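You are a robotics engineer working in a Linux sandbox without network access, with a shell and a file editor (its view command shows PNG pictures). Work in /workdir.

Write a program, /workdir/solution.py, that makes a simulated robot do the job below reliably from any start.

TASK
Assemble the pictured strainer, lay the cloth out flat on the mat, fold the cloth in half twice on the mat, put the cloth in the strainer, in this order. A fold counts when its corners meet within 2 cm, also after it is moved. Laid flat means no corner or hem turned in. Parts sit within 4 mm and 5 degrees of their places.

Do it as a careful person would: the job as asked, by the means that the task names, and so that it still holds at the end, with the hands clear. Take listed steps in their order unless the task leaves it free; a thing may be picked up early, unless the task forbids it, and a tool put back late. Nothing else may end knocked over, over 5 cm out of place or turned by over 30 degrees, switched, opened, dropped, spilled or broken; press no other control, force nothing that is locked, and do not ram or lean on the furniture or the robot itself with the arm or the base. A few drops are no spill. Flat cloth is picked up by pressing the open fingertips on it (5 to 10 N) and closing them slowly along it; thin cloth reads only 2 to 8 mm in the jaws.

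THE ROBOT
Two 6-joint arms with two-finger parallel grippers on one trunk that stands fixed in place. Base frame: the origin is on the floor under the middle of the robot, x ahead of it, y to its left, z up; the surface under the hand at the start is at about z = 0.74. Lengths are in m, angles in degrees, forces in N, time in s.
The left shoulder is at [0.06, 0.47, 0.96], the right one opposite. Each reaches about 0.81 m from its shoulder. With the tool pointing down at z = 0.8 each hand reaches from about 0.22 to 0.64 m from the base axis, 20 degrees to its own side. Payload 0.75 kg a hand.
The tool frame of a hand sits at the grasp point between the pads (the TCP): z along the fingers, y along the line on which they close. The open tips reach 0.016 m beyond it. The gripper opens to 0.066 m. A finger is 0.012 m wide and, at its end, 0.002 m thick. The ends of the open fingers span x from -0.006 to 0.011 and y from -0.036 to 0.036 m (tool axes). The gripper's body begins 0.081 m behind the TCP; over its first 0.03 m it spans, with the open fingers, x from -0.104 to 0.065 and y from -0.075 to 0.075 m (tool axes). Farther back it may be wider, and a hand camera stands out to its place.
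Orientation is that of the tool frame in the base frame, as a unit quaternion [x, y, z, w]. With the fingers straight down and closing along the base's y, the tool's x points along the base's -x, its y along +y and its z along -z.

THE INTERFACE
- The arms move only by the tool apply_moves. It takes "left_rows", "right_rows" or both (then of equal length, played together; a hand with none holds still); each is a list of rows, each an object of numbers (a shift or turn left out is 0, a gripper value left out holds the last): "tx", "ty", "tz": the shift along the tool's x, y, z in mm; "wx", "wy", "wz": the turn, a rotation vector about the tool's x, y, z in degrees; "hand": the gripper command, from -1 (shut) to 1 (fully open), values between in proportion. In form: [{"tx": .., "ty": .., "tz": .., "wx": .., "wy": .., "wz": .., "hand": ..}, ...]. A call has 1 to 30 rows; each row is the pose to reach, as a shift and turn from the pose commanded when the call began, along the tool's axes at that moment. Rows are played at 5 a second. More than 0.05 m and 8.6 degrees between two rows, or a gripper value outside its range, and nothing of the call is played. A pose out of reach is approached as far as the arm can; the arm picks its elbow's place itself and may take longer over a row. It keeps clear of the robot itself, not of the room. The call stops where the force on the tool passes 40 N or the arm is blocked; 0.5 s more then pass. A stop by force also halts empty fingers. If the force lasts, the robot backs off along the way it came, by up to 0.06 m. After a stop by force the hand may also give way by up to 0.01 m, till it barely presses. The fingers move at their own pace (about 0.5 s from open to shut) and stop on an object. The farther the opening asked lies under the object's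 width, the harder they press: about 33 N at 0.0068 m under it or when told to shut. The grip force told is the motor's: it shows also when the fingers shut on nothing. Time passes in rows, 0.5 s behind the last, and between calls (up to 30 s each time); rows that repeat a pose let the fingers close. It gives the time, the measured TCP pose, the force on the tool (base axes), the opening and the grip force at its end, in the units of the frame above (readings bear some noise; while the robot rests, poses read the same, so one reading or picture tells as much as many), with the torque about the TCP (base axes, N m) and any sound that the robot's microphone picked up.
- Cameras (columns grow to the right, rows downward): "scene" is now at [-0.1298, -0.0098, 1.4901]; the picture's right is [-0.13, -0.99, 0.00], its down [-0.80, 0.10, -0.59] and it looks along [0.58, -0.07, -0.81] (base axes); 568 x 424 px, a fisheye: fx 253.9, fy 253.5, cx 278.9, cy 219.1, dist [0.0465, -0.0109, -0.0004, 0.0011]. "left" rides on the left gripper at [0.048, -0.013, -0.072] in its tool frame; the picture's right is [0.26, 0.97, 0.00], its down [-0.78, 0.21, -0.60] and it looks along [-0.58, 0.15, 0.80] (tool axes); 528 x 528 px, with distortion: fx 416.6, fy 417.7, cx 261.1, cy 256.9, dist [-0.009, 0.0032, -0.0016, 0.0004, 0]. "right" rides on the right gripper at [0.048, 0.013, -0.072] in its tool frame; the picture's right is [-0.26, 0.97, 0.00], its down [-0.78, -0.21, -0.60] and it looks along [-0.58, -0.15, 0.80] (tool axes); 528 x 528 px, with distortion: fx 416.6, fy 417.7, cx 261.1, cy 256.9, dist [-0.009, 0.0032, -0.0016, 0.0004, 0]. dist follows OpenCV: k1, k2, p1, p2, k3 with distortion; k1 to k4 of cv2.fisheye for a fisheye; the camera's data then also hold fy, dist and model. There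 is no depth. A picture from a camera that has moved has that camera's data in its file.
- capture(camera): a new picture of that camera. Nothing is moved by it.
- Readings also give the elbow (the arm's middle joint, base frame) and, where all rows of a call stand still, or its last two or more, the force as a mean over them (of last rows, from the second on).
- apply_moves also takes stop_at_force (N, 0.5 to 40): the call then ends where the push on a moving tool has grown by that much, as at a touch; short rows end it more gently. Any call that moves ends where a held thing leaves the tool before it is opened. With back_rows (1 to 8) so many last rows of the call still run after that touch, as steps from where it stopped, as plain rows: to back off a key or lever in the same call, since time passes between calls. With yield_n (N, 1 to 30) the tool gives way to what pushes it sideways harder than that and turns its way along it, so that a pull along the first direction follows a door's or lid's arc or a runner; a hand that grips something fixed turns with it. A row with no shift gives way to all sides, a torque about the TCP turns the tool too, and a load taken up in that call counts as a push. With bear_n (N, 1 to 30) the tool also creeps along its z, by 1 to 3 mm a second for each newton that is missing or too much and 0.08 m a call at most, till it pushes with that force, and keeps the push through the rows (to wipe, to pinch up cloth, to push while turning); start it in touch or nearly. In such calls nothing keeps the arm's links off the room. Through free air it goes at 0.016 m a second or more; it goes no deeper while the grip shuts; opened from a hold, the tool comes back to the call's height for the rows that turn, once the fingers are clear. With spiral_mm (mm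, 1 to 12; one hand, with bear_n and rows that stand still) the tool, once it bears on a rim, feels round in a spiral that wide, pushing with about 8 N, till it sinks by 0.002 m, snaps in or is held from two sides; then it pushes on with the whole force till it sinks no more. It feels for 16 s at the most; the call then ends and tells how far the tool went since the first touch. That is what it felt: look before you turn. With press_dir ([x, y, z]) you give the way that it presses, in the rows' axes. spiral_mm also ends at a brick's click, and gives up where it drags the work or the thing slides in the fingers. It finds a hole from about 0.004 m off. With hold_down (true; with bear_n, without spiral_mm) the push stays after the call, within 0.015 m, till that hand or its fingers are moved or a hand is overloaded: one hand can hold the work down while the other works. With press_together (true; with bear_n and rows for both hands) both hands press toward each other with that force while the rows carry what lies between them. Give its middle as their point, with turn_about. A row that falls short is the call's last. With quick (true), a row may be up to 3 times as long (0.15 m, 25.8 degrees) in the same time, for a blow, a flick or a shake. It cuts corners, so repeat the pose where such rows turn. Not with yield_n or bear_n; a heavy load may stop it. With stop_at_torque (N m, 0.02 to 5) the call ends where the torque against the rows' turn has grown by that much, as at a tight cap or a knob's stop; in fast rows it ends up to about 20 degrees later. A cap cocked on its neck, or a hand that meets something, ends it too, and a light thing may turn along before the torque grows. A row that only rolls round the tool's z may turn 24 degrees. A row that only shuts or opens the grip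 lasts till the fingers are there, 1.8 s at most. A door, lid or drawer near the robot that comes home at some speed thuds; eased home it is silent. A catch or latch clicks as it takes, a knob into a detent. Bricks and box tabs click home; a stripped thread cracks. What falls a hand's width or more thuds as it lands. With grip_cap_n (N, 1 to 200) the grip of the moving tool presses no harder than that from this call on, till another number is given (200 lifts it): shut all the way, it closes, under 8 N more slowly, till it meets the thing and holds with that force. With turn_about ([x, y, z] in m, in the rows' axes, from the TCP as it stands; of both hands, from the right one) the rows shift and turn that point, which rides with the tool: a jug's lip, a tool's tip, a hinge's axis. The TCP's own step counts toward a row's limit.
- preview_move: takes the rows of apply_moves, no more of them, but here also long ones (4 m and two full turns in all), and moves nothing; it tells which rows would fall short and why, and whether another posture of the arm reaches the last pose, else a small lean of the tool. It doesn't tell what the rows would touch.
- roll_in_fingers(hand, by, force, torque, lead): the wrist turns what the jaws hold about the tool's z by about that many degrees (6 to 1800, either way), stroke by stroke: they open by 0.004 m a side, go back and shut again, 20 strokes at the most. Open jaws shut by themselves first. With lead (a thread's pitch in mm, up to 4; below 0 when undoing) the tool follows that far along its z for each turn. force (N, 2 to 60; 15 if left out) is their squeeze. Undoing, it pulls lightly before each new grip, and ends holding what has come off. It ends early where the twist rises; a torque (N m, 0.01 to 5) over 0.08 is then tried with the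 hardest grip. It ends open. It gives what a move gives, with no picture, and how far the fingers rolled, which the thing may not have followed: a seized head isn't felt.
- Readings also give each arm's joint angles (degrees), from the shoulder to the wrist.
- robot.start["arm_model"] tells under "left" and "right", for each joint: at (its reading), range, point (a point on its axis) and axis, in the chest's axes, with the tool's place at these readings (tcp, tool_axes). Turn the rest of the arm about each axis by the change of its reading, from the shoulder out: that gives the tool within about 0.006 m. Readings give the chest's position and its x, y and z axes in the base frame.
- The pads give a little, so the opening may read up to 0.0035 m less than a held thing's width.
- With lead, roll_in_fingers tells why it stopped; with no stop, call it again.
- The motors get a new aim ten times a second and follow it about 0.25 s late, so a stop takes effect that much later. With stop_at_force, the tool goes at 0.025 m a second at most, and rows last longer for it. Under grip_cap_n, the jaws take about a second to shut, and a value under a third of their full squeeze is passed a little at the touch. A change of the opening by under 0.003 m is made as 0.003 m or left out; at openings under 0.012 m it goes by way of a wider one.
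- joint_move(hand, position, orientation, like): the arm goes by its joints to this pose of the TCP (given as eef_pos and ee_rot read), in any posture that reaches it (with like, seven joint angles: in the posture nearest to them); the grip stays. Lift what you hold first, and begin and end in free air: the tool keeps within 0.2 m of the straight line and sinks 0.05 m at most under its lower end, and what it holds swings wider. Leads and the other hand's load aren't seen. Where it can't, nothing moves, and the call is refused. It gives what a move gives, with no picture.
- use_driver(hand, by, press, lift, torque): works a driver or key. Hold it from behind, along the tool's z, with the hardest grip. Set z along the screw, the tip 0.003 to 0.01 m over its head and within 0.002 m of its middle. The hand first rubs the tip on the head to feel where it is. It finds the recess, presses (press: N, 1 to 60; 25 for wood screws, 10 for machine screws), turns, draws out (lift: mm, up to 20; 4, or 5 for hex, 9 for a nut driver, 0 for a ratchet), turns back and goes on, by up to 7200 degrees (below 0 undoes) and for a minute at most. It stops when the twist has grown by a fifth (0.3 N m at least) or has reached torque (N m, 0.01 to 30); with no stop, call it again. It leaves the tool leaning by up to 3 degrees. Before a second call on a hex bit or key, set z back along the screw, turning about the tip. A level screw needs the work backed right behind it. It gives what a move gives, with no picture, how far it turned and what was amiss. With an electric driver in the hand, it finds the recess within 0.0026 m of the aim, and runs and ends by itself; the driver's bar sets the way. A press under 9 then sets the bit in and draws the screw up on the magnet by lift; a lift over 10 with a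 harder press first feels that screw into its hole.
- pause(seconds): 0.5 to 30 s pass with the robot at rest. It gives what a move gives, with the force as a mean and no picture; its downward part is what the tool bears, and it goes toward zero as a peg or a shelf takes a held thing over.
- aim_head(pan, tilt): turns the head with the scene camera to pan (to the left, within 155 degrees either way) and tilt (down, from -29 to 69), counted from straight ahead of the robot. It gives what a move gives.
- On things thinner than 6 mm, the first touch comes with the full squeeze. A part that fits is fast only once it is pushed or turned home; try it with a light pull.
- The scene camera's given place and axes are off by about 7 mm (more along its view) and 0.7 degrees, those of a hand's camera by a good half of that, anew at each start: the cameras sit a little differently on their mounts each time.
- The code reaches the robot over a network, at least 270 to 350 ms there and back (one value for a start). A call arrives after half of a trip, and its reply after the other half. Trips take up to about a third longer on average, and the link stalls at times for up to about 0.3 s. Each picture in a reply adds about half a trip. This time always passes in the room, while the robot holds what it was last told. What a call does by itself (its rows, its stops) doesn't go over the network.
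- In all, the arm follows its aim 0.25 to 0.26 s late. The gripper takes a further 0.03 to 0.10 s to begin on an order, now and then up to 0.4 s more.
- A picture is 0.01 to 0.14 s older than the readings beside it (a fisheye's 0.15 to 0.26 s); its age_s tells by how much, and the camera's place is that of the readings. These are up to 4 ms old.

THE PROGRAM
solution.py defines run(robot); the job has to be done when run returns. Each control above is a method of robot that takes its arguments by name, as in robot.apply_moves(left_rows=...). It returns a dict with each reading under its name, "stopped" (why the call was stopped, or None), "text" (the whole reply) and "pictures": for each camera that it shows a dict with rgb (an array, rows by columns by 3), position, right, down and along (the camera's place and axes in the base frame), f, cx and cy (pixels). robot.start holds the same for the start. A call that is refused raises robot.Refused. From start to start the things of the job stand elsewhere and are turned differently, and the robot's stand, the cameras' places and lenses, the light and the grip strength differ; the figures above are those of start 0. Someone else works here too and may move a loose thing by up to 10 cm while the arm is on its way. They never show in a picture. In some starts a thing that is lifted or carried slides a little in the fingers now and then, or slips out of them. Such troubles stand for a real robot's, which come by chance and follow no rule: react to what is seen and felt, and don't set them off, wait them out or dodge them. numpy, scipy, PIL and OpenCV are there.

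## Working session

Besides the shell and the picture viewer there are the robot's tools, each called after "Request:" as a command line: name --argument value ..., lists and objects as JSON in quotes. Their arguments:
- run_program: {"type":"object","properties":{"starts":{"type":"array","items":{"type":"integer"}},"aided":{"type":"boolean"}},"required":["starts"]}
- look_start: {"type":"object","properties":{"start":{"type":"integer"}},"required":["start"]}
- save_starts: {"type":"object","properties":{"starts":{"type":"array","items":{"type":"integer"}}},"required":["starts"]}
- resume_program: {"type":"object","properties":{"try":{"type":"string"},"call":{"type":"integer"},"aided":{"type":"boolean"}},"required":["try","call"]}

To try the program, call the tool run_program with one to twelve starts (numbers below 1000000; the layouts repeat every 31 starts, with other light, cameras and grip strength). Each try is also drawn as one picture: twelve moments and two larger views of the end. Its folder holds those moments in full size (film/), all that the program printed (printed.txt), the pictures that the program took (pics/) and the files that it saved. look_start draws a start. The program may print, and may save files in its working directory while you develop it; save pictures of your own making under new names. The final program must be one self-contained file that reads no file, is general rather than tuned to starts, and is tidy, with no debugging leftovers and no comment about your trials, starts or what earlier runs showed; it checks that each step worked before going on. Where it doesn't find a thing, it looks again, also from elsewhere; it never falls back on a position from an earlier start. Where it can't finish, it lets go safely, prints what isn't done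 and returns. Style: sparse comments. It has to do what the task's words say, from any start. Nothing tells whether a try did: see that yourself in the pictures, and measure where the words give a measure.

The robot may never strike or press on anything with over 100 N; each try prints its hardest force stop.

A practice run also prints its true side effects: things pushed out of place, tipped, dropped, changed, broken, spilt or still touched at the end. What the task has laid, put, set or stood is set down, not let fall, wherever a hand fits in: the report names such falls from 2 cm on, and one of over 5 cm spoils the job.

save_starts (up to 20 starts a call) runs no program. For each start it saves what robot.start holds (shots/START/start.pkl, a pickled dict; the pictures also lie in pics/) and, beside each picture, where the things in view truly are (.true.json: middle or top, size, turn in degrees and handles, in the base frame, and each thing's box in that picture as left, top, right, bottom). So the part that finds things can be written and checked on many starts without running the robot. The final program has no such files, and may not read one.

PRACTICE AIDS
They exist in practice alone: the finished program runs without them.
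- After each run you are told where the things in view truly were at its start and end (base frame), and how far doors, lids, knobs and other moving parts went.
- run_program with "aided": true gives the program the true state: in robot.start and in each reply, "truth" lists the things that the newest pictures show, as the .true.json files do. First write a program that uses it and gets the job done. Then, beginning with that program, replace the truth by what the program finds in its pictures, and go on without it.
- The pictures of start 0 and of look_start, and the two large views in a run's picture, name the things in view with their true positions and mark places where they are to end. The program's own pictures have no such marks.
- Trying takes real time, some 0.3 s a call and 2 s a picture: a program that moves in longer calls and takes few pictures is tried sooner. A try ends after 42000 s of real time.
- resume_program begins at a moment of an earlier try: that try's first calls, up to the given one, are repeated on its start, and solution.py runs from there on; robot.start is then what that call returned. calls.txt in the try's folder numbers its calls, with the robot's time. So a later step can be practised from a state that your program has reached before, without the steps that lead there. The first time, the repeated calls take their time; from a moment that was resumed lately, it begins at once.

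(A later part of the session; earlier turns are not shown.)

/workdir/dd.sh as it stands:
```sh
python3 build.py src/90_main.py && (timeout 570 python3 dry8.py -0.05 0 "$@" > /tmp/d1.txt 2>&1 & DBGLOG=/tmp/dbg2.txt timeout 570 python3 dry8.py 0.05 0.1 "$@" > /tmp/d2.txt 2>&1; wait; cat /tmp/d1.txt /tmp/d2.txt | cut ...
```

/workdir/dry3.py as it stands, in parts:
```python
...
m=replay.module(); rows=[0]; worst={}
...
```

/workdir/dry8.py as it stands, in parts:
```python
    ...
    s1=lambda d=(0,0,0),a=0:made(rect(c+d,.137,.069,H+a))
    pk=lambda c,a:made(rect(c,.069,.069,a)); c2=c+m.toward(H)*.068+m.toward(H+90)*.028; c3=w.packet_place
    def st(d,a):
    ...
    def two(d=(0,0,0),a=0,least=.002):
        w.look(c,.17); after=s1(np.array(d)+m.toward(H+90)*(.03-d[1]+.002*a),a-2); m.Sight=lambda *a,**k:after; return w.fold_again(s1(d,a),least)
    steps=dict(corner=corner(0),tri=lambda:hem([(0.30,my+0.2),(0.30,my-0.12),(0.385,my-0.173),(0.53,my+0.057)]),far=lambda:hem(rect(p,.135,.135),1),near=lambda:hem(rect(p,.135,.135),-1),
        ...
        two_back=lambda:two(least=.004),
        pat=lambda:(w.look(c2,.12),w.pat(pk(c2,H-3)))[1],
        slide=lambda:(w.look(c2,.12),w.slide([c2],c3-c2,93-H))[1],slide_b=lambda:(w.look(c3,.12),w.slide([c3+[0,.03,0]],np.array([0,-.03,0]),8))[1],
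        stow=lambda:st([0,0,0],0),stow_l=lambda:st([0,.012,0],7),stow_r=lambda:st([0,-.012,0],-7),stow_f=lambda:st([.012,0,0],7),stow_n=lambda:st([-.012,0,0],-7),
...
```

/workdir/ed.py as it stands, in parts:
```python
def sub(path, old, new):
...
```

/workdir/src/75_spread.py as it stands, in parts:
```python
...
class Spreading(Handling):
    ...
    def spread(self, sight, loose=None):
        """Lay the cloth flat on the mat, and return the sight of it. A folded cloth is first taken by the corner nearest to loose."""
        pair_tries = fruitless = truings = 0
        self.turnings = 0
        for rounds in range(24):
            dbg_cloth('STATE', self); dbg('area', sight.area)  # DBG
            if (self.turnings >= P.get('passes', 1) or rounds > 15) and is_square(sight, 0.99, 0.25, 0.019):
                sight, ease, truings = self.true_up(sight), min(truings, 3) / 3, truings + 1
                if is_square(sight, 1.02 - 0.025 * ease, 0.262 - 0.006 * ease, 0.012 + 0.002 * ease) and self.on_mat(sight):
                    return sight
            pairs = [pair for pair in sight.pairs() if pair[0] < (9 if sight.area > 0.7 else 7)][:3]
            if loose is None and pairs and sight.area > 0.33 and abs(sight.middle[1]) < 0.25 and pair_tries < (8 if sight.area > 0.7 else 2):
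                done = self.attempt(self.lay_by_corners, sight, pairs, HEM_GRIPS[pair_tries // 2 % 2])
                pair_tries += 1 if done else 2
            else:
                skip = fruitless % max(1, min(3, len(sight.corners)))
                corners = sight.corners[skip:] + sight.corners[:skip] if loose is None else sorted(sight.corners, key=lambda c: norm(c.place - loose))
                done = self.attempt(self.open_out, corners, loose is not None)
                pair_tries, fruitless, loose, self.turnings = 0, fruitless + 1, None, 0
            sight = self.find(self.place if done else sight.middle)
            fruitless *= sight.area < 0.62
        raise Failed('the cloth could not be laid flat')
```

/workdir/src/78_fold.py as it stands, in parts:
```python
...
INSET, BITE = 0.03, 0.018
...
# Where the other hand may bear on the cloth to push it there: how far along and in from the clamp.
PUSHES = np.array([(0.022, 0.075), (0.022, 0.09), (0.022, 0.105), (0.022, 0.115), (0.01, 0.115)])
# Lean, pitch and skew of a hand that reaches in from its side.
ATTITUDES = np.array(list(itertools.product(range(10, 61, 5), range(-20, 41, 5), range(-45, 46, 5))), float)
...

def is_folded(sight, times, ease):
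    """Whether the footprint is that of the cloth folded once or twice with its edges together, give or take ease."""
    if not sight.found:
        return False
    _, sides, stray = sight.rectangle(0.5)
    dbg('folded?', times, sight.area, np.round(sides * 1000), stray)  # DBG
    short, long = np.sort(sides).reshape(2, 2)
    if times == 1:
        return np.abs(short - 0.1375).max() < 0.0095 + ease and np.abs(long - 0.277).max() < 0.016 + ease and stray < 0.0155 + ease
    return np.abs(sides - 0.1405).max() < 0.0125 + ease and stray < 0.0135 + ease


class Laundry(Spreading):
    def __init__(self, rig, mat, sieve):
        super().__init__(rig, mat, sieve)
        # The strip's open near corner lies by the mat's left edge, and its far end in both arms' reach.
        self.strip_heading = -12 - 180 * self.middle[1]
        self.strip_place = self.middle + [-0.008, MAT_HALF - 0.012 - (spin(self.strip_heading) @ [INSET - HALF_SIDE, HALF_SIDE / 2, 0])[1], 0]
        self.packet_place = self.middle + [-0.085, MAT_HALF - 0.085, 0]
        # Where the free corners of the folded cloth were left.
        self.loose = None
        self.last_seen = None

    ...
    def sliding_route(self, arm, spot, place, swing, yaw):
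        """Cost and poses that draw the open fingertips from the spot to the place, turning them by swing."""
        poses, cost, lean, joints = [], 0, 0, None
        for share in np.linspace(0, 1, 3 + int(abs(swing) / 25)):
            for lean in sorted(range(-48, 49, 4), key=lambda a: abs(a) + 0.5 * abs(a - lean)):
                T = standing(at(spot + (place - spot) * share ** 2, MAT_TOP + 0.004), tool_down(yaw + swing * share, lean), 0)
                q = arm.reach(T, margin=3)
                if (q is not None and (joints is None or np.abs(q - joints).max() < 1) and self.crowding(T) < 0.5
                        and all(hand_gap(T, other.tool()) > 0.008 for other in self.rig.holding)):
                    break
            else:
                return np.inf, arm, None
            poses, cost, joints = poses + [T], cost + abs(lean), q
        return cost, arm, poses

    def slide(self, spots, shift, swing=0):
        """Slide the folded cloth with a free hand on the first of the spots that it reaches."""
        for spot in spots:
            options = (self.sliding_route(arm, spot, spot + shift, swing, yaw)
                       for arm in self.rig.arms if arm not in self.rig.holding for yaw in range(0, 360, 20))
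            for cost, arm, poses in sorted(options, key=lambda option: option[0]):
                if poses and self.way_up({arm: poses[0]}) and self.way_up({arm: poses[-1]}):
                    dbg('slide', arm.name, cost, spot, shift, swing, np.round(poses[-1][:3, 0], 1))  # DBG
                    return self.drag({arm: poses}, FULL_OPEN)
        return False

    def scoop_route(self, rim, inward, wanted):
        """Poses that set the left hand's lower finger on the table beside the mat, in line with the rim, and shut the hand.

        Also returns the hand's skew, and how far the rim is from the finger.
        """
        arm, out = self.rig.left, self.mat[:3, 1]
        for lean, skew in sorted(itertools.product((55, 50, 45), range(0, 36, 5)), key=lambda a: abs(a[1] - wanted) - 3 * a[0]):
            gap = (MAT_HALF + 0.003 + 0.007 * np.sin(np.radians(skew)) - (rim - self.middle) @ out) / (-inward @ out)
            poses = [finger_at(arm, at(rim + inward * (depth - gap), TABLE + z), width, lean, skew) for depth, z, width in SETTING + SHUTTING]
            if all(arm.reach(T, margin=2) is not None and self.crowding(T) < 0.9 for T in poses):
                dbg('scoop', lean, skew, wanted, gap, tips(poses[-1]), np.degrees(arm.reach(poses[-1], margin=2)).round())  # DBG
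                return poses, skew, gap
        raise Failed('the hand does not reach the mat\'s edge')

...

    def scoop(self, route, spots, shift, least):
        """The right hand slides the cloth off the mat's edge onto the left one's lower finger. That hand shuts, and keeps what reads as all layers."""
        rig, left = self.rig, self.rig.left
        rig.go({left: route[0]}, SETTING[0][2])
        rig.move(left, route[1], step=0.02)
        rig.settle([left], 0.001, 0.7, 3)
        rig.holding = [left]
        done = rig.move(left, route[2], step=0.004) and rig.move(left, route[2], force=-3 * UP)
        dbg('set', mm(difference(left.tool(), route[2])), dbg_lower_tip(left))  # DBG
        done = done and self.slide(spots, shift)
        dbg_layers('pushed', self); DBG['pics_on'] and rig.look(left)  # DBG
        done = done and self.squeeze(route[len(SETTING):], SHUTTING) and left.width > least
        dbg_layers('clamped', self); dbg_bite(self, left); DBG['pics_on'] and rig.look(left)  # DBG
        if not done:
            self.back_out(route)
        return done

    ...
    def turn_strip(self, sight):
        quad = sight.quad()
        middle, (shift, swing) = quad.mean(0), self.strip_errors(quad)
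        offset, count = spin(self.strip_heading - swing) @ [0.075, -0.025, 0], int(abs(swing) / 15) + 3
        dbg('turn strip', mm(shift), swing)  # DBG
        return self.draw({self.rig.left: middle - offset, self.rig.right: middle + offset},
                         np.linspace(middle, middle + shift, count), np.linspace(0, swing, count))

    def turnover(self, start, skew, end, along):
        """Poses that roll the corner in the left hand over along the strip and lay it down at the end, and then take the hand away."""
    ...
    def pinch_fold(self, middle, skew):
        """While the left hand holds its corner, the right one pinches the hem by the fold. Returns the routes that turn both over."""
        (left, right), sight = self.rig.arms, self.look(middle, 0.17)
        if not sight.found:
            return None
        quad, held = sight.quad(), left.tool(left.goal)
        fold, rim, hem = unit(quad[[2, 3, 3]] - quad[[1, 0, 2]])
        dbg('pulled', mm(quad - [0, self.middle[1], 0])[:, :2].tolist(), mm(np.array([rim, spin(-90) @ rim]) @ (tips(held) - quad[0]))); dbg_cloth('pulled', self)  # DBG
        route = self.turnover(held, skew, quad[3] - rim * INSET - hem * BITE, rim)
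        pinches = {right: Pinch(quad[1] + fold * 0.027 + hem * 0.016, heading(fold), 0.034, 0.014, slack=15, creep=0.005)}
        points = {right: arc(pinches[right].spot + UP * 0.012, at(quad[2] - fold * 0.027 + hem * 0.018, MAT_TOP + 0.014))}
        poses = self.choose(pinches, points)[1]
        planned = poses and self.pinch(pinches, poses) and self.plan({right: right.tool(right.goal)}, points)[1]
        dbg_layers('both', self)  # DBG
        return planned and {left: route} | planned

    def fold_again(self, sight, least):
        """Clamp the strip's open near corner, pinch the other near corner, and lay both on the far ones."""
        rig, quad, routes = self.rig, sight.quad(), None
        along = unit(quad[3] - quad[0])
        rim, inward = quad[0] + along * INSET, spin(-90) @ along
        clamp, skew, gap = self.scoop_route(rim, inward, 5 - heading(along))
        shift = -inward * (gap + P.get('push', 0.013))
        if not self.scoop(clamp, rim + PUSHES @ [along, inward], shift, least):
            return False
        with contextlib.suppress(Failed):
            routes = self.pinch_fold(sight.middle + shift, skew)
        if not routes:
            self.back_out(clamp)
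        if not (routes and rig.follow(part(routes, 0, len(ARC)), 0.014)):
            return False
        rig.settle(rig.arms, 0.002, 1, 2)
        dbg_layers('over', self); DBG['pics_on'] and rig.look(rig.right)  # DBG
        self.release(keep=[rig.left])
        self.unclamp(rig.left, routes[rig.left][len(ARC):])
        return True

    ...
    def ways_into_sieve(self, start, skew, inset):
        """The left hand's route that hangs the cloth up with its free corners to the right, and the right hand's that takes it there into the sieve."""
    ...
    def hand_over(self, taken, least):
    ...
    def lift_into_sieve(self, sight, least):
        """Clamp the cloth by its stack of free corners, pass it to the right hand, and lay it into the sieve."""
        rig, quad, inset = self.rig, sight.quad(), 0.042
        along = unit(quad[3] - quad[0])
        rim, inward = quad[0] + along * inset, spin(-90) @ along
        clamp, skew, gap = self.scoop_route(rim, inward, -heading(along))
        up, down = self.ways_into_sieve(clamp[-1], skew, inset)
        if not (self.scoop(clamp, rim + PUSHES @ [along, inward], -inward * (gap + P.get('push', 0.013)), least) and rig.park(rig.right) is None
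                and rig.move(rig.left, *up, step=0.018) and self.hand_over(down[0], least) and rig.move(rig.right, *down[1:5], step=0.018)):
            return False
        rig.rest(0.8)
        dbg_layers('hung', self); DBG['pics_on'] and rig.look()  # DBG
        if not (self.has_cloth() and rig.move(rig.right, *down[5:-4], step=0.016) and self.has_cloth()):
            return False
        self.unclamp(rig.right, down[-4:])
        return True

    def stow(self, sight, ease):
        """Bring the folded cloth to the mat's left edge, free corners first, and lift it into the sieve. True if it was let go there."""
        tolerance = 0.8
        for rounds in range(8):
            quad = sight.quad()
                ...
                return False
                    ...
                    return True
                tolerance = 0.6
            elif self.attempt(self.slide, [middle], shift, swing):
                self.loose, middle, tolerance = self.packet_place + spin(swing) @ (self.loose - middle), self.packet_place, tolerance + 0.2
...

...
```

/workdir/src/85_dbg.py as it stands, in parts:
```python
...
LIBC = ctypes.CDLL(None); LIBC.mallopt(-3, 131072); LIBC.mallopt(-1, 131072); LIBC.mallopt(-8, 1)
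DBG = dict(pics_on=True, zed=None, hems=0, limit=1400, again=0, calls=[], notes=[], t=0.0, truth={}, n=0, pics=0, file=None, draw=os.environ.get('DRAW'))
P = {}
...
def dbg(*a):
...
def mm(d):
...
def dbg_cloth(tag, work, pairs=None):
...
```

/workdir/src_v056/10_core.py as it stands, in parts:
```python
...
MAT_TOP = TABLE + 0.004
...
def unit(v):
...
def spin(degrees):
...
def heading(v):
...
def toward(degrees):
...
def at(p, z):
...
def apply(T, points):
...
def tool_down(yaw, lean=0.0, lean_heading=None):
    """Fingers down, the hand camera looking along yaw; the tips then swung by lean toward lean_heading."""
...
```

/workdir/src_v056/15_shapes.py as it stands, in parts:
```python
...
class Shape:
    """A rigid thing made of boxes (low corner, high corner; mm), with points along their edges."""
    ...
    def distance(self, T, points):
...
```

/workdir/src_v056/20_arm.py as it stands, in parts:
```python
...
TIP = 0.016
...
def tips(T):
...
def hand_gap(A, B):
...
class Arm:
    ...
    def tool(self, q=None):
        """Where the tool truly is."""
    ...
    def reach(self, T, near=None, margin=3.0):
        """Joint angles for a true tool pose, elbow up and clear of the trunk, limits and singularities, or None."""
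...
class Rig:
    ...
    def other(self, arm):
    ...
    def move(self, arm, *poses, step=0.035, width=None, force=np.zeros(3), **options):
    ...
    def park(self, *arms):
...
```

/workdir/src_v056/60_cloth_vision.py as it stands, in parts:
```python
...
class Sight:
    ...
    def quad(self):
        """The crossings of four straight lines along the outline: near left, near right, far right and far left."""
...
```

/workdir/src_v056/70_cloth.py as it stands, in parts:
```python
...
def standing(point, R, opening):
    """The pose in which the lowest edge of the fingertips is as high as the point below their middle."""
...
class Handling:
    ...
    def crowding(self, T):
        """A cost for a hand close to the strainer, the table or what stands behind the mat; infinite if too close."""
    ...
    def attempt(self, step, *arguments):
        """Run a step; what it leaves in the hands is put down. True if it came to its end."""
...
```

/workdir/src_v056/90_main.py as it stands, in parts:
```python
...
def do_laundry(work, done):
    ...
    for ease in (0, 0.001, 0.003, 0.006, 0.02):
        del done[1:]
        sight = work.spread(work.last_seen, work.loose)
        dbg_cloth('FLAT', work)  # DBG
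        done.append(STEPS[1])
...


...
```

View /workdir/runs/057_start7/film.png

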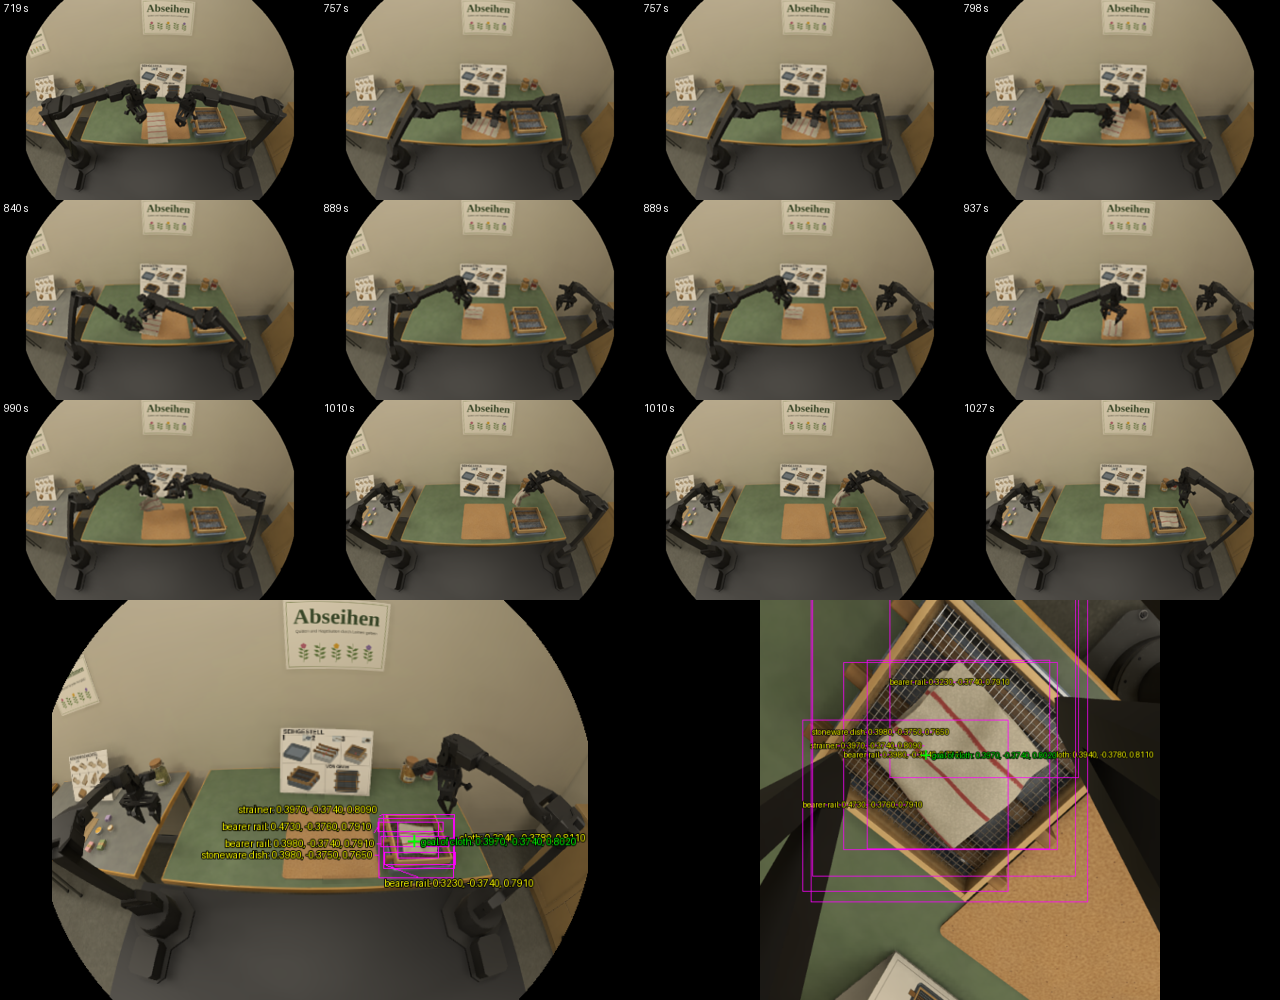

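```bash
cd /workdir && cut -c1-230 runs/057_start7/dbg.txt | grep -E "^\[(6[0-9]|13[5-9]|14[0-4]) "; python3 pq.py 4 0.7 057_start7:8,9,10,11,12,13,14,22,23,24,26,27
```

```text
[63 833s p8] drawn 0 [([0.1, -3.3, -1.5], [-0.5, -1.8, 3.2])]
[63 833s p8] Z D held [8, -18, 20] free [-2, 1, 1] h-f [-271, 15, 9] h [43, 158] z [1, 2, 21, 1] most 277 [45.1, 65.9]
[64 834s p8] drawn 1 [([0.8, -1.4, -1.6], [4.0, 4.7, 3.4])]
[64 834s p8] Z D held [8, -18, 20] free [-2, 2, 1] h-f [-269, 25, 9] h [47, 168] z [1, 2, 21, 1] most 276 [45.1, 65.8]
[65 836s p8] drawn 2 [([2.9, -5.6, -1.6], [-2.1, -7.1, 12.3])]
[65 836s p8] Z D held [8, -30, 25] free [-1, 1, 1] h-f [-263, 37, 17] h [56, 178] z [1, 2, 31, 6] most 273 [43.4, 64.6]
[66 837s p8] drawn -1 [([3.2, -5.1, -1.3], [-6.8, -16.7, 9.7])]
[66 837s p8] Z D held [7, -30, 25] free [-1, 1, 1] h-f [-263, 38, 17] h [57, 179] z [1, 2, 31, 6] most 272 [43.1, 64.6]
[68 840s p8] Z pushed held [7, -29, 25] free [-1, 1, 1] h-f [-263, 38, 16] h [57, 180] z [1, 2, 30, 5] most 272 [44.9, 66.0]
[139 965s p22] drawn 0 [([0.4, -1.3, -0.7], [1.5, 1.7, 12.1])]
[139 965s p22] Z D held [10, -12, -9] free [-1, -1, 1] h-f [-10, -10, 4] h [35, 156] z [1, 2, 1, 10] most 18 [45.2, 65.9]
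[140 966s p22] drawn 1 [([2.3, -1.8, -0.4], [-2.9, -6.2, 7.4])]
[140 966s p22] Z D held [10, -12, -9] free [-1, -1, 1] h-f [-10, -10, 4] h [39, 164] z [1, 2, 1, 10] most 18 [45.1, 65.9]
[141 968s p22] drawn 2 [([3.4, -7.7, -0.1], [0.8, -3.7, 8.9])]
[141 968s p22] Z D held [10, -12, -9] free [-1, 0, 2] h-f [-10, -11, 1] h [42, 181] z [4, 6, 1, 10] most 18 [44.2, 65.0]
[142 969s p22] drawn -1 [([4.6, -5.5, -0.1], [-6.6, -16.5, 11.2])]
[142 969s p22] Z D held [10, -12, -9] free [0, 0, 2] h-f [-10, -10, 1] h [43, 183] z [4, 6, 1, 10] most 18 [43.3, 64.5]
[144 973s p22] Z pushed held [10, -12, -8] free [0, 0, 2] h-f [-10, -10, 0] h [43, 183] z [4, 6, 1, 9] most 17 [45.0, 66.0]
```

View /workdir/v/a.png

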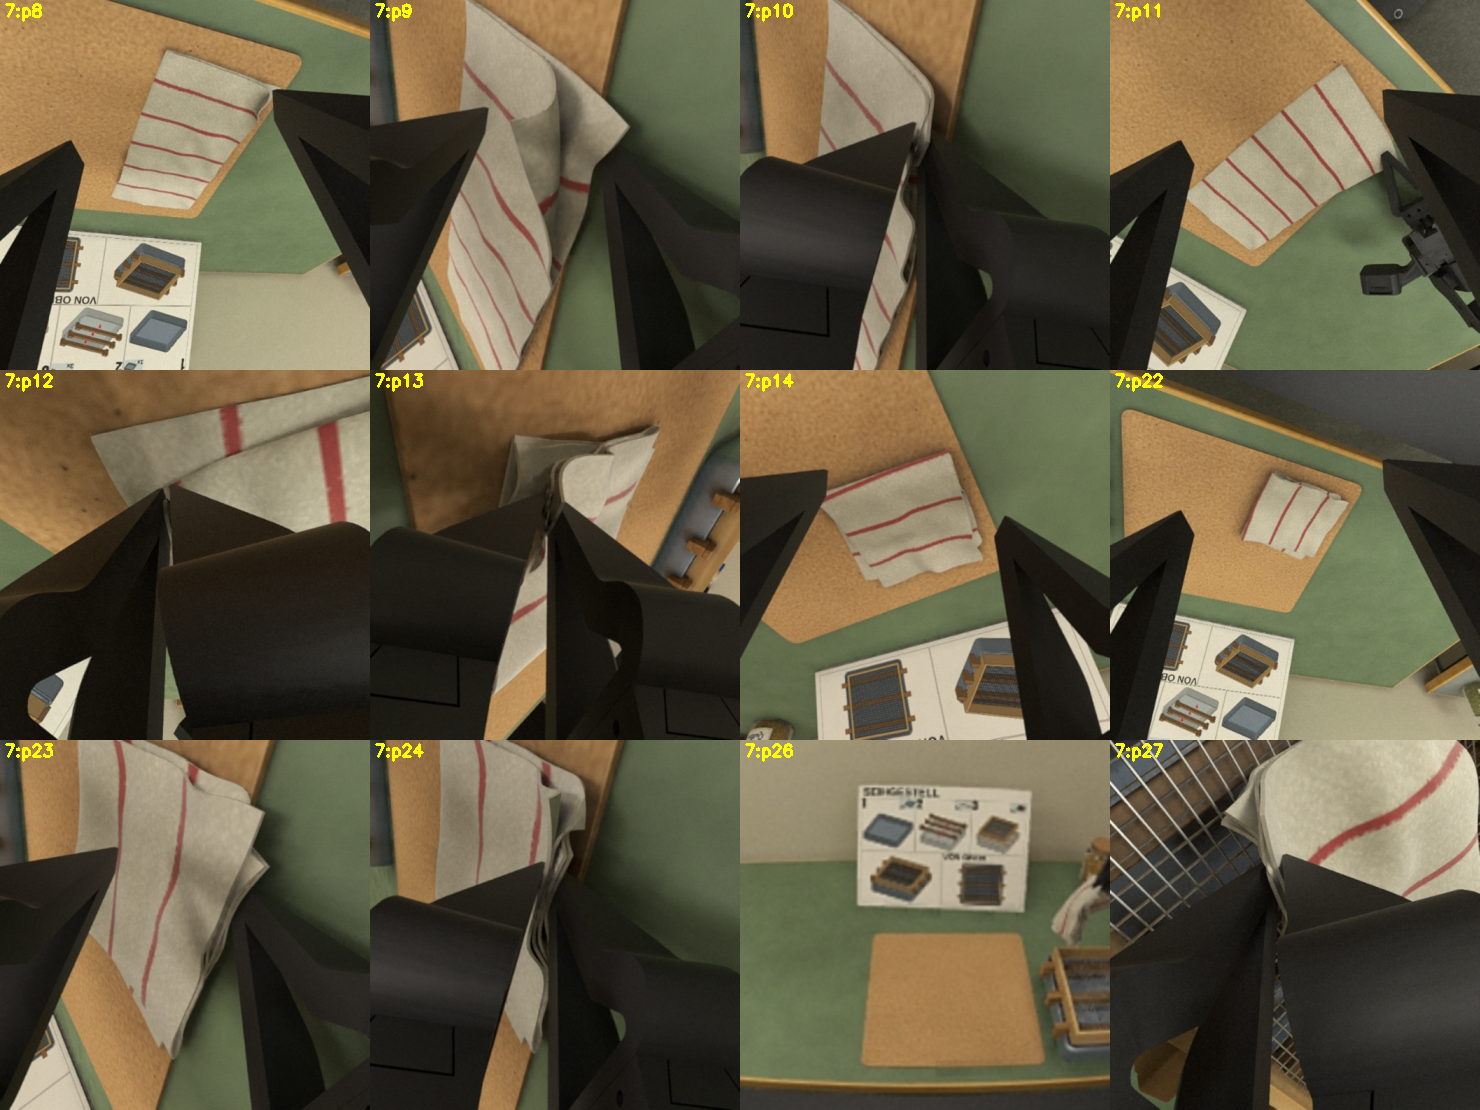

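```bash
cd /workdir && cat lg.sh; grep -E "STATE|STEP|DONE|square\?|hem |TROUBLE|SQUARED|on mat|diagonal" runs/056_start32/dbg.txt | cut -c1-190 | tail -75
```

```text
#!/bin/bash
sed 's/np.float64//g' runs/$1/dbg.txt | grep -v "drawn\|\] Z D\|creep\|\] draw \|^\[[^]]*\] cpu" | cut -c1-${2:-200}
[205 344s p50] STATE open 0.31 top 0.799 [[679, 367, -2], [646, 271, -3], [532, 236, -3], [574, 369, 30]] sides [102 120 143 110]
[205 344s p50] STEP open_out
[255 465s p52] DONE run False [30.1, 30.1]
[263 476s p56] STATE open 0.28 top 0.795 [[467, 92, 26], [375, 97, 1], [434, -31, 1], [447, 150, 1]] sides [ 95 141 181  66]
[263 476s p56] STEP open_out
[315 611s p59] DONE run True [40.0, 66.0]
[318 614s p61] STATE open 0.86 top 0.767 [[371, 141, 5], [340, -126, 17], [549, -148, 23], [574, 115, 1]] sides [269 210 265 205]
[318 614s p61] STEP lay_by_corners
[318 614s p61] hem inf [1, 36] [0, 3] False far
[318 614s p61] hem inf [36, 1] [3, 0] False near
[318 614s p61] hem 2.6944 [1, 7] [0, 1] True near
[334 660s p61] DONE run True [30.1, 30.1]
[341 670s p65] STATE open 0.85 top 0.769 [[536, 105, 25], [525, -145, 13], [345, -188, 5], [308, 85, 4]] sides [251 185 275 230]
[341 670s p65] STEP lay_by_corners
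[341 670s p65] hem 3.1957 [3, 7] [3, 2] True near
[356 710s p65] DONE run True [29.5, 30.1]
[360 717s p67] STATE open 0.89 top 0.765 [[311, 111, 2], [322, -163, 8], [546, -149, 21], [524, 101, 2]] sides [274 225 252 213]
[360 717s p67] STEP lay_by_corners
[360 717s p67] hem 2.9243 [1, 1] [0, 1] True near
[374 758s p67] DONE run True [29.8, 30.1]
[378 764s p69] STATE open 0.93 top 0.765 [[563, 115, 9], [530, -137, 20], [321, -179, 5], [295, 89, 8]] sides [254 214 269 269]
[378 764s p69] square? 1.021 [273. 269. 277. 279.] 0.0295
[378 764s p69] STEP lay_by_corners
[378 764s p69] hem 2.9422 [2, 1] [3, 2] True near
[392 804s p69] DONE run True [29.8, 30.4]
[396 811s p71] STATE open 0.89 top 0.766 [[314, 131, 1], [310, -139, 16], [527, -147, 22], [528, 116, 8]] sides [270 217 263 215]
[396 811s p71] STEP lay_by_corners
[396 811s p71] hem inf [1, 38] [0, 3] True far
[396 811s p71] hem inf [38, 1] [3, 0] True near
[396 811s p71] hem 3.0049 [1, 4] [0, 1] True near
[412 861s p71] DONE run True [30.1, 30.4]
[419 870s p75] STATE open 0.93 top 0.765 [[568, 118, 10], [550, -146, 18], [346, -195, 4], [302, 75, 5]] sides [265 209 274 269]
[419 870s p75] square? 1.0072 [275. 244. 281. 284.] 0.0072
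[419 870s p75] STEP lay_by_corners
[419 870s p75] hem 3.2035 [2, 5] [3, 2] True near
[434 913s p75] DONE run True [30.4, 30.1]
[438 919s p77] STATE open 0.91 top 0.76 [[306, 115, 1], [317, -157, 16], [532, -153, 16], [526, 112, 10]] sides [273 215 265 220]
[438 919s p77] STEP lay_by_corners
[438 919s p77] hem 2.7649 [2, 4] [0, 1] True near
[453 968s p77] DONE run True [30.1, 30.1]
[460 978s p81] STATE open 0.91 top 0.765 [[568, 117, 11], [512, -141, 9], [335, -191, 4], [298, 83, 3]] sides [264 183 277 272]
[460 978s p81] STEP lay_by_corners
[460 978s p81] hem inf [0, 15] [3, 0] True far
[460 978s p81] hem 7.3285 [15, 0] [0, 3] True near
[460 978s p81] hem 3.2184 [0, 13] [3, 2] True near
[475 1034s p81] DONE run True [30.4, 30.1]
[478 1039s p83] STATE open 0.98 top 0.76 [[295, 110, 1], [304, -163, 16], [564, -162, 15], [565, 105, 15]] sides [274 260 267 270]
[478 1039s p83] square? 1.0473 [277. 267. 276. 281.] 0.0125
[478 1039s p83] on mat -0.0093
[478 1039s p83] STEP square_up
[478 1039s p83] diagonal 1 -0.0052 0
[487 1060s p83] DONE run True [0.0, 0.0]
[487 1060s p83] STEP square_up
[487 1060s p83] diagonal 0 0.0052 0.0122
[487 1060s p83] TROUBLE Failed("the hands do not reach the cloth's corners") ['square_up', 'smooth']
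[487 1060s p83] DONE run False [0.0, 0.0]
[491 1067s p85] SQUARED open 0.98 top 0.759 [[295, 110, 1], [300, -164, 14], [564, -162, 15], [567, 106, 12]] sides [274 264 268 272]
[491 1067s p85] square? 1.0527 [277. 267. 276. 283.] 0.0147
[491 1067s p85] on mat -0.0087
[491 1067s p85] STEP square_up
[491 1067s p85] diagonal 0 0.0063 0.0133
[501 1092s p85] DONE run True [0.0, 0.0]
[505 1098s p87] SQUARED open 0.98 top 0.759 [[285, 120, 1], [292, -155, 9], [556, -155, 14], [559, 114, 12]] sides [275 264 269 274]
[505 1098s p87] square? 1.0521 [276. 262. 278. 284.] 0.0137
[505 1098s p87] on mat -0.0035
[505 1098s p87] square? 1.0521 [276. 262. 278. 284.] 0.0137
[505 1098s p87] STEP open_out
[532 1170s p88] DONE run False [29.8, 29.5]
[539 1178s p92] STATE open 0.32 top 0.776 [[441, 71, 10], [425, 251, 28], [410, 62, 19], [409, 38, 1]] sides [182 190  30  47]
[539 1178s p92] STEP open_out
[553 1217s p93] DONE run False [30.4, 65.4]
[557 1222s p95] STATE open 0.44 top 0.769 [[388, 90, 1], [468, 152, 1], [369, 250, -3], [355, 202, 1]] sides [101 140  50 117]
[557 1222s p95] STEP open_out
[635 1399s p99] DONE run True [40.0, 65.7]
[638 1403s p101] STATE open 0.37 top 0.779 [[356, -20, 1], [532, -137, 17], [511, 64, 11], [546, 32, 1]] sides [212 202  48 197]
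```

```bash
cd /workdir && python3 - <<'E'
from ed import sub
f='src/78_fold.py'
sub(f,"""                T = standing(at(spot + (place - spot) * share ** 2, MAT_TOP + 0.004), tool_down(yaw + swing * share, lean), 0)
                q = arm.reach(T, margin=3)
                if (q is not None and (joints is None or np.abs(q - joints).max() < 1) and self.crowding(T) < 0.5
                        and all(hand_gap(T, other.tool()) > 0.008 for other in self.rig.holding)):""",
"""                T = standing(at(spot + (place - spot) * share ** (1 + abs(swing) / 90), MAT_TOP + 0.004), tool_down(yaw + swing * share, lean), 0)
                q = arm.reach(T, margin=3)
                if (q is not None and (joints is None or np.abs(q - joints).max() < 1) and self.crowding(T) < 0.5
                        and all(open_hand_gap(T, other) > 0.008 for other in self.rig.holding)):""")
sub(f,'''    def slide(self, spots, shift, swing=0):
        """Slide the folded cloth with a free hand on the first of the spots that it reaches."""
        for spot in spots:
            options = (self.sliding_route(arm, spot, spot + shift, swing, yaw)''','''    def slide(self, origin, shift, swing, offsets=np.zeros((1, 3))):
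        """Shift the folded cloth and turn it about the origin, with a free hand at the first of the offsets that it reaches."""
        for offset in offsets:
            options = (self.sliding_route(arm, origin + offset, origin + shift + spin(swing) @ offset, swing, yaw)''')
sub(f,"dbg('slide', arm.name, cost, spot, shift,","dbg('slide', arm.name, cost, offset, shift,")
sub(f,"def scoop(self, route, spots, shift, least):","def scoop(self, route, push, least):")
sub(f,"done = done and self.slide(spots, shift)","done = done and self.slide(*push)")
sub(f,'''    def scoop_route(self, rim, inward, wanted):
        """Poses that set the left hand's lower finger on the table beside the mat, in line with the rim, and shut the hand.

        Also returns the hand's skew, and how far the rim is from the finger.
        """
        arm, out = self.rig.left, self.mat[:3, 1]
        for lean, skew in sorted(itertools.product((55, 50, 45), range(0, 36, 5)), key=lambda a: abs(a[1] - wanted) - 3 * a[0]):
''','''    def scoop_route(self, quad, inset, radius=np.inf):
        """Poses that set the left hand's lower finger on the table beside the mat, inset from the cloth's near left corner, and shut the hand.

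        Also returns the hand's skew, and the slide that takes the cloth onto the finger on a curve of that radius.
        """
        arm, out, along = self.rig.left, self.mat[:3, 1], unit(quad[3] - quad[0])
        rim, inward, wanted = quad[0] + along * inset, spin(-90) @ along, np.degrees(0.028 / radius) - heading(along)
        for lean, skew in sorted(itertools.product((55, 50, 45), range(0, 36, 5)), key=lambda a: abs(a[1] - wanted) - 3 * a[0]):
''')
sub(f,"""                return poses, skew, gap
""","""                length = gap + P.get('push', 0.013)
                return poses, skew, (rim, -inward * length, -np.degrees(length / radius), PUSHES @ [along, inward])
""")
sub(f,"""        rig, quad, routes = self.rig, sight.quad(), None
        along = unit(quad[3] - quad[0])
        rim, inward = quad[0] + along * INSET, spin(-90) @ along
        clamp, skew, gap = self.scoop_route(rim, inward, 5 - heading(along))
        shift = -inward * (gap + P.get('push', 0.013))
        if not self.scoop(clamp, rim + PUSHES @ [along, inward], shift, least):
            return False
        with contextlib.suppress(Failed):
            routes = self.pinch_fold(sight.middle + shift, skew)
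""","""        rig, routes = self.rig, None
        clamp, skew, push = self.scoop_route(sight.quad(), INSET, 0.22)
        if not self.scoop(clamp, push, least):
            return False
        with contextlib.suppress(Failed):
            routes = self.pinch_fold(sight.middle + [0, 0.02, 0], skew)
""")
sub(f,"""        rig, quad, inset = self.rig, sight.quad(), 0.042
        along = unit(quad[3] - quad[0])
        rim, inward = quad[0] + along * inset, spin(-90) @ along
        clamp, skew, gap = self.scoop_route(rim, inward, -heading(along))
        up, down = self.ways_into_sieve(clamp[-1], skew, inset)
        if not (self.scoop(clamp, rim + PUSHES @ [along, inward], -inward * (gap + P.get('push', 0.013)), least) and rig.park(rig.right) is None
                and rig.move(rig.left, *up, step=0.018) and self.hand_over(down[0], least) and rig.move(rig.right, *down[1:5], step=0.018)):
            return False
""","""        rig, inset = self.rig, 0.04
        clamp, skew, push = self.scoop_route(sight.quad(), inset)
        up, down = self.ways_into_sieve(clamp[-1], skew, inset)
        if not self.scoop(clamp, push, least):
            return False
        rig.park(rig.right)
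        if not (rig.move(rig.left, *up, step=0.018) and self.hand_over(down[0], least) and rig.move(rig.right, *down[1:5], step=0.018)):
            return False
""")
sub(f,"self.attempt(self.slide, [middle], shift, swing)","self.attempt(self.slide, middle, shift, swing)")
sub(f,"self.strip_heading = -12 - 180 * self.middle[1]","self.strip_heading = -9 - 140 * self.middle[1]")
sub(f,"""def is_folded(""","""def open_hand_gap(T, other):
    ends = apply(other.tool(), [[0, y * (other.width / 2 + 0.003), TIP] for y in (1, -1)])
    return min(hand_gap(T, other.tool()), OPEN_FINGERS.distance(T, ends))


def is_folded(""")
sub(f,"""# Lean, pitch and skew of a hand""","""OPEN_FINGERS = Shape([[(-12, -48, -30), (12, 48, 16)]], None, spacing=15)
# Lean, pitch and skew of a hand""")
sub(f,"PUSHES = np.array([(0.022, 0.075), (0.022, 0.09), (0.022, 0.105), (0.022, 0.115), (0.01, 0.115)])","PUSHES = np.array([(0.026, 0.08), (0.024, 0.092), (0.022, 0.105), (0.022, 0.115), (0.01, 0.115)])")
sub(f,"""        dbg('pulled', mm(quad - [0, self.middle[1], 0])[:, :2].tolist(), mm(np.array([rim, spin(-90) @ rim]) @ (tips(held) - quad[0]))); dbg_cloth('pulled', self)  # DBG
        route = self.turnover(held, skew, quad[3] - rim * INSET - hem * BITE, rim)
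""","""        inset, bite = np.clip([rim, spin(-90) @ rim] @ (tips(held) - quad[0]), [0.012, 0.01], [0.042, 0.026])
        dbg('pulled', mm(quad - [0, self.middle[1], 0])[:, :2].tolist(), mm([inset, bite]), heading(rim)); dbg_cloth('pulled', self)  # DBG
        route = self.turnover(held, skew, quad[3] - rim * (inset + 0.003) - hem * (bite + 0.007), rim)
""")
sub('src/75_spread.py',"pair_tries < (8 if sight.area > 0.7 else 2):","pair_tries < np.interp(sight.area, [0.69, 0.7, 0.95, 1], [2, 8, 8, 16]):")
sub('src/75_spread.py',"self.turnings >= P.get('passes', 1) or","self.turnings or")
sub('dry8.py',"w.slide([c2],c3-c2,93-H)","w.slide(c2,c3-c2,100-H)")
sub('dry8.py',"w.slide([c3+[0,.03,0]],","w.slide(c3+[0,.03,0],")
sub('dry8.py',"after=s1(np.array(d)+m.toward(H+90)*(.03-d[1]+.002*a),a-2)","after=s1(np.array(d)+m.toward(H+90)*(.03-d[1]+.002*a)*.5,a-(.03-d[1]+.002*a)*260)")
sub('dry8.py',"c2=c+m.toward(H)*.068+m.toward(H+90)*.028","c2=c+m.toward(H)*.06+m.toward(H+90)*.006")
sub('dry8.py',"pk(c2,H-3)","pk(c2,H-8)")
E
sh dd.sh two turn pat slide stow 2>&1 | grep -v " True "; grep -E "=====|scoop|turnover|slide|leans" /tmp/dbg.txt /tmp/dbg2.txt | cut -d']' -f2- | cut -c1-200 | grep -A3 -E "===== [-0-9.]+ (two|stow)$" | grep -v leans
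```

```text
-0.05 two_back False rows 106 cpu 0.8 {'jump': 0.131, 'gap': 0.01}
Traceback (most recent call last):
  File "/workdir/dry8.py", line 46, in <module>
    try: r=f()
           ~^^
  File "/workdir/dry8.py", line 40, in <lambda>
    slide=lambda:(w.look(c2,.12),w.slide([c2],c3-c2,93-H))[1],slide_b=lambda:(w.look(c3,.12),w.slide([c3+[0,.03,0]],np.array([0,-.03,0]),8))[1],
                                 ~~~~~~~^^^^^^^^^^^^^^^^^
  File "/workdir/solution.py", line 2414, in slide
    for cost, arm, poses in sorted(options, key=lambda option: option[0]):
                            ~~~~~~^^^^^^^^^^^^^^^^^^^^^^^^^^^^^^^^^^^^^^^
  File "/workdir/solution.py", line 2412, in <genexpr>
    options = (self.sliding_route(arm, origin + offset, origin + shift + spin(swing) @ offset, swing, yaw)
               ~~~~~~~~~~~~~~~~~~^^^^^^^^^^^^^^^^^^^^^^^^^^^^^^^^^^^^^^^^^^^^^^^^^^^^^^^^^^^^^^^^^^^^^^^^^
  File "/workdir/solution.py", line 2399, in sliding_route
    T = standing(at(spot + (place - spot) * share ** (1 + abs(swing) / 90), MAT_TOP + 0.004), tool_down(yaw + swing * share, lean), 0)
                 ~~^^^^^^^^^^^^^^^^^^^^^^^^^^^^^^^^^^^^^^^^^^^^^^^^^^^^^^^^^^^^^^^^^^^^^^^^^
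  File "/workdir/solution.py", line 57, in at
    return np.array([p[0], p[1], z], float)
                           ~^^^
IndexError: index 1 is out of bounds for axis 0 with size 1
0.05 two_l False rows 91 cpu 1.6 {'jump': 0.182, 'gap': 0.013}
0.05 two_back False rows 87 cpu 0.6 {'jump': 0.204, 'gap': 0.021}
Traceback (most recent call last):
  File "/workdir/dry8.py", line 46, in <module>
    try: r=f()
           ~^^
  File "/workdir/dry8.py", line 40, in <lambda>
    slide=lambda:(w.look(c2,.12),w.slide([c2],c3-c2,93-H))[1],slide_b=lambda:(w.look(c3,.12),w.slide([c3+[0,.03,0]],np.array([0,-.03,0]),8))[1],
                                 ~~~~~~~^^^^^^^^^^^^^^^^^
  File "/workdir/solution.py", line 2414, in slide
    for cost, arm, poses in sorted(options, key=lambda option: option[0]):
                            ~~~~~~^^^^^^^^^^^^^^^^^^^^^^^^^^^^^^^^^^^^^^^
  File "/workdir/solution.py", line 2412, in <genexpr>
    options = (self.sliding_route(arm, origin + offset, origin + shift + spin(swing) @ offset, swing, yaw)
               ~~~~~~~~~~~~~~~~~~^^^^^^^^^^^^^^^^^^^^^^^^^^^^^^^^^^^^^^^^^^^^^^^^^^^^^^^^^^^^^^^^^^^^^^^^^
  File "/workdir/solution.py", line 2399, in sliding_route
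    T = standing(at(spot + (place - spot) * share ** (1 + abs(swing) / 90), MAT_TOP + 0.004), tool_down(yaw + swing * share, lean), 0)
                 ~~^^^^^^^^^^^^^^^^^^^^^^^^^^^^^^^^^^^^^^^^^^^^^^^^^^^^^^^^^^^^^^^^^^^^^^^^^
  File "/workdir/solution.py", line 57, in at
    return np.array([p[0], p[1], z], float)
                           ~^^^
IndexError: index 1 is out of bounds for axis 0 with size 1
 ===== -0.05 two
 scoop 55 10 9.3911 0.0147 [0.3472 0.1228 0.7566] [ 28.  40. 115.  94.  51. -61.]
 slide right 8 [ 0.0231 -0.0809  0.    ] [ 0.001   0.0277 -0.    ] -7.225 [0.3 1.  0.1]
 turnover 180 -2 0 50 [0.5614 0.1009 0.76  ]
--
 ===== 0.05 two
 scoop 55 25 23.149 0.018 [0.3713 0.2251 0.7566] [ 12.  43. 107.  66.  66. -60.]
 slide right 88 [ 0.0032 -0.0841  0.    ] [ 0.0085  0.0298 -0.    ] -8.062 [-0.5 -0.6 -0.6]
 turnover 180 11 3 50 [0.5741 0.1516 0.76  ]Traceback (most recent call last):
  File "<stdin>", line 93, in <module>
  File "/workdir/ed.py", line 3, in sub
    s=open(path).read(); assert s.count(old)==1,(path,old,s.count(old)); open(path,'w').write(s.replace(old,new))
      ~~~~^^^^^^
FileNotFoundError: [Errno 2] No such file or directory: '/workdir/src/dry8.py'
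```

```bash
cd /workdir && cat ed.py; python3 - <<'E'
from ed import sub
f='/workdir/dry8.py'
sub(f,"w.slide([c2],c3-c2,93-H)","w.slide(c2,c3-c2,100-H)")
sub(f,"w.slide([c3+[0,.03,0]],","w.slide(c3+[0,.03,0],")
sub(f,"after=s1(np.array(d)+m.toward(H+90)*(.03-d[1]+.002*a),a-2)","after=s1(np.array(d)+m.toward(H+90)*(.03-d[1]+.002*a)*.5,a-(.03-d[1]+.002*a)*260)")
sub(f,"c2=c+m.toward(H)*.068+m.toward(H+90)*.028","c2=c+m.toward(H)*.06+m.toward(H+90)*.006")
sub(f,"pk(c2,H-3)","pk(c2,H-8)")
E
sh dd.sh two turn pat slide stow 2>&1 | grep -v " True "; grep -E "=====|scoop|turnover|slide|leans" /tmp/dbg.txt /tmp/dbg2.txt | cut -d']' -f2- | cut -c1-200 | grep -A3 -E "===== [-0-9.]+ (two|stow)$" | grep -v leans
```

```text
def sub(path, old, new):
    path='/workdir/src/'+path if '/' not in path else path
    s=open(path).read(); assert s.count(old)==1,(path,old,s.count(old)); open(path,'w').write(s.replace(old,new))
-0.05 two_back False rows 104 cpu 0.8 {'jump': 0.131, 'gap': 0.01}
0.0 two_back False rows 88 cpu 0.7 {'jump': 0.22, 'gap': 0.025}
0.05 two_back False rows 86 cpu 0.6 {'jump': 0.204, 'gap': 0.011}
0.1 turn_b FAILED the hands do not reach across the cloth rows 13 cpu 2.6 {'jump': 0.132, 'gap': 0.04}
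0.1 two_back False rows 87 cpu 0.7 {'jump': 0.225, 'gap': 0.01}
 ===== -0.05 two
 scoop 55 10 9.3911 0.0147 [0.3472 0.1228 0.7566] [ 28.  40. 115.  94.  51. -61.]
 slide right 8 [ 0.0231 -0.0809  0.    ] [ 0.001   0.0277 -0.    ] -7.225 [0.3 1.  0.1]
 turnover 180 9 5 50 [0.5709 0.0776 0.76  ]
--
 ===== -0.05 stow
 scoop 55 0 0.0 0.0177 [0.346  0.1215 0.7566] [ 30.  38. 122. 110.  47. -68.]
 slide right 12 [ 0.026 -0.08   0.   ] [ 0.      0.0307 -0.    ] -0.0 [-0.5 -0.9 -0.1]
--
 ===== 0.0 two
 scoop 55 15 16.3054 0.0156 [0.3582 0.1736 0.7566] [ 19.  40. 114.  82.  57. -61.]
 slide right 48 [ 0.0131 -0.0831  0.    ] [ 0.0045  0.0282 -0.    ] -7.4472 [-0.8 -0.5 -0.3]
 turnover 180 18 3 50 [0.5743 0.1003 0.76  ]
--
 ===== 0.0 stow
 scoop 55 0 0.0 0.0177 [0.346  0.1715 0.7566] [ 22.  36. 127. 105.  51. -72.]
 slide right 48 [ 0.026 -0.08   0.   ] [ 0.      0.0307 -0.    ] -0.0 [-0.7 -0.6 -0.3]
--
 ===== 0.05 two
 scoop 55 25 23.149 0.018 [0.3713 0.2251 0.7566] [ 12.  43. 107.  66.  66. -60.]
 slide right 88 [ 0.0032 -0.0841  0.    ] [ 0.0085  0.0298 -0.    ] -8.062 [-0.5 -0.6 -0.6]
 turnover 180 22 3 50 [0.577  0.1273 0.76  ]
--
 ===== 0.05 stow
 scoop 55 0 0.0 0.0177 [0.346  0.2215 0.7566] [ 13.  35. 130.  98.  53. -74.]
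 slide right 88 [ 0.026 -0.08   0.   ] [ 0.      0.0307 -0.    ] -0.0 [-0.4 -0.7 -0.6]
--
 ===== 0.1 two
 scoop 55 30 30.2977 0.0197 [0.3862 0.276  0.7566] [  5.  45. 102.  56.  73. -61.]
 slide right 116 [-0.0208 -0.1052  0.    ] [ 0.0128  0.0301 -0.    ] -8.5096 [-0.2 -0.7 -0.7]
 turnover 180 31 0 51 [0.5787 0.1532 0.76  ]
--
 ===== 0.1 stow
 scoop 55 0 0.0001 0.0177 [0.346  0.2715 0.7566] [  4.  35. 132.  90.  56. -76.]
 slide right 112 [ 0.022 -0.105  0.   ] [ 0.      0.0307 -0.    ] -0.0 [-0.4 -0.6 -0.7]
```

```bash
cd /workdir && python3 - <<'E'
from ed import sub
sub('78_fold.py',"offset, count = spin(self.strip_heading - swing) @ [0.075, -0.025, 0], int(abs(swing) / 15) + 3","offset, count = spin(self.strip_heading - swing) @ [np.copysign(0.075, swing - 25), -0.025, 0], int(abs(swing) / 15) + 3")
sub('90_main.py',"        del done[1:]\n","        del done[1:]\n        ease = max(ease, DBG['ease'])  # DBG\n")
sub('85_dbg.py',"limit=1400, again=0,","limit=1400, again=0, ease=0.006,")
E
sh dd.sh turn 2>&1 | grep turn_b; python3 build.py src/90_main.py; cp -r src src_v058
```

```text
-0.05 turn_b True rows 62 cpu 3.8 {'jump': 0.22, 'gap': 0.011}
0.0 turn_b True rows 55 cpu 3.6 {'jump': 0.215, 'gap': 0.012}
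0.05 turn_b True rows 44 cpu 3.4 {'jump': 0.224, 'gap': 0.012}
0.1 turn_b True rows 41 cpu 3.8 {'jump': 0.153, 'gap': 0.01}
```

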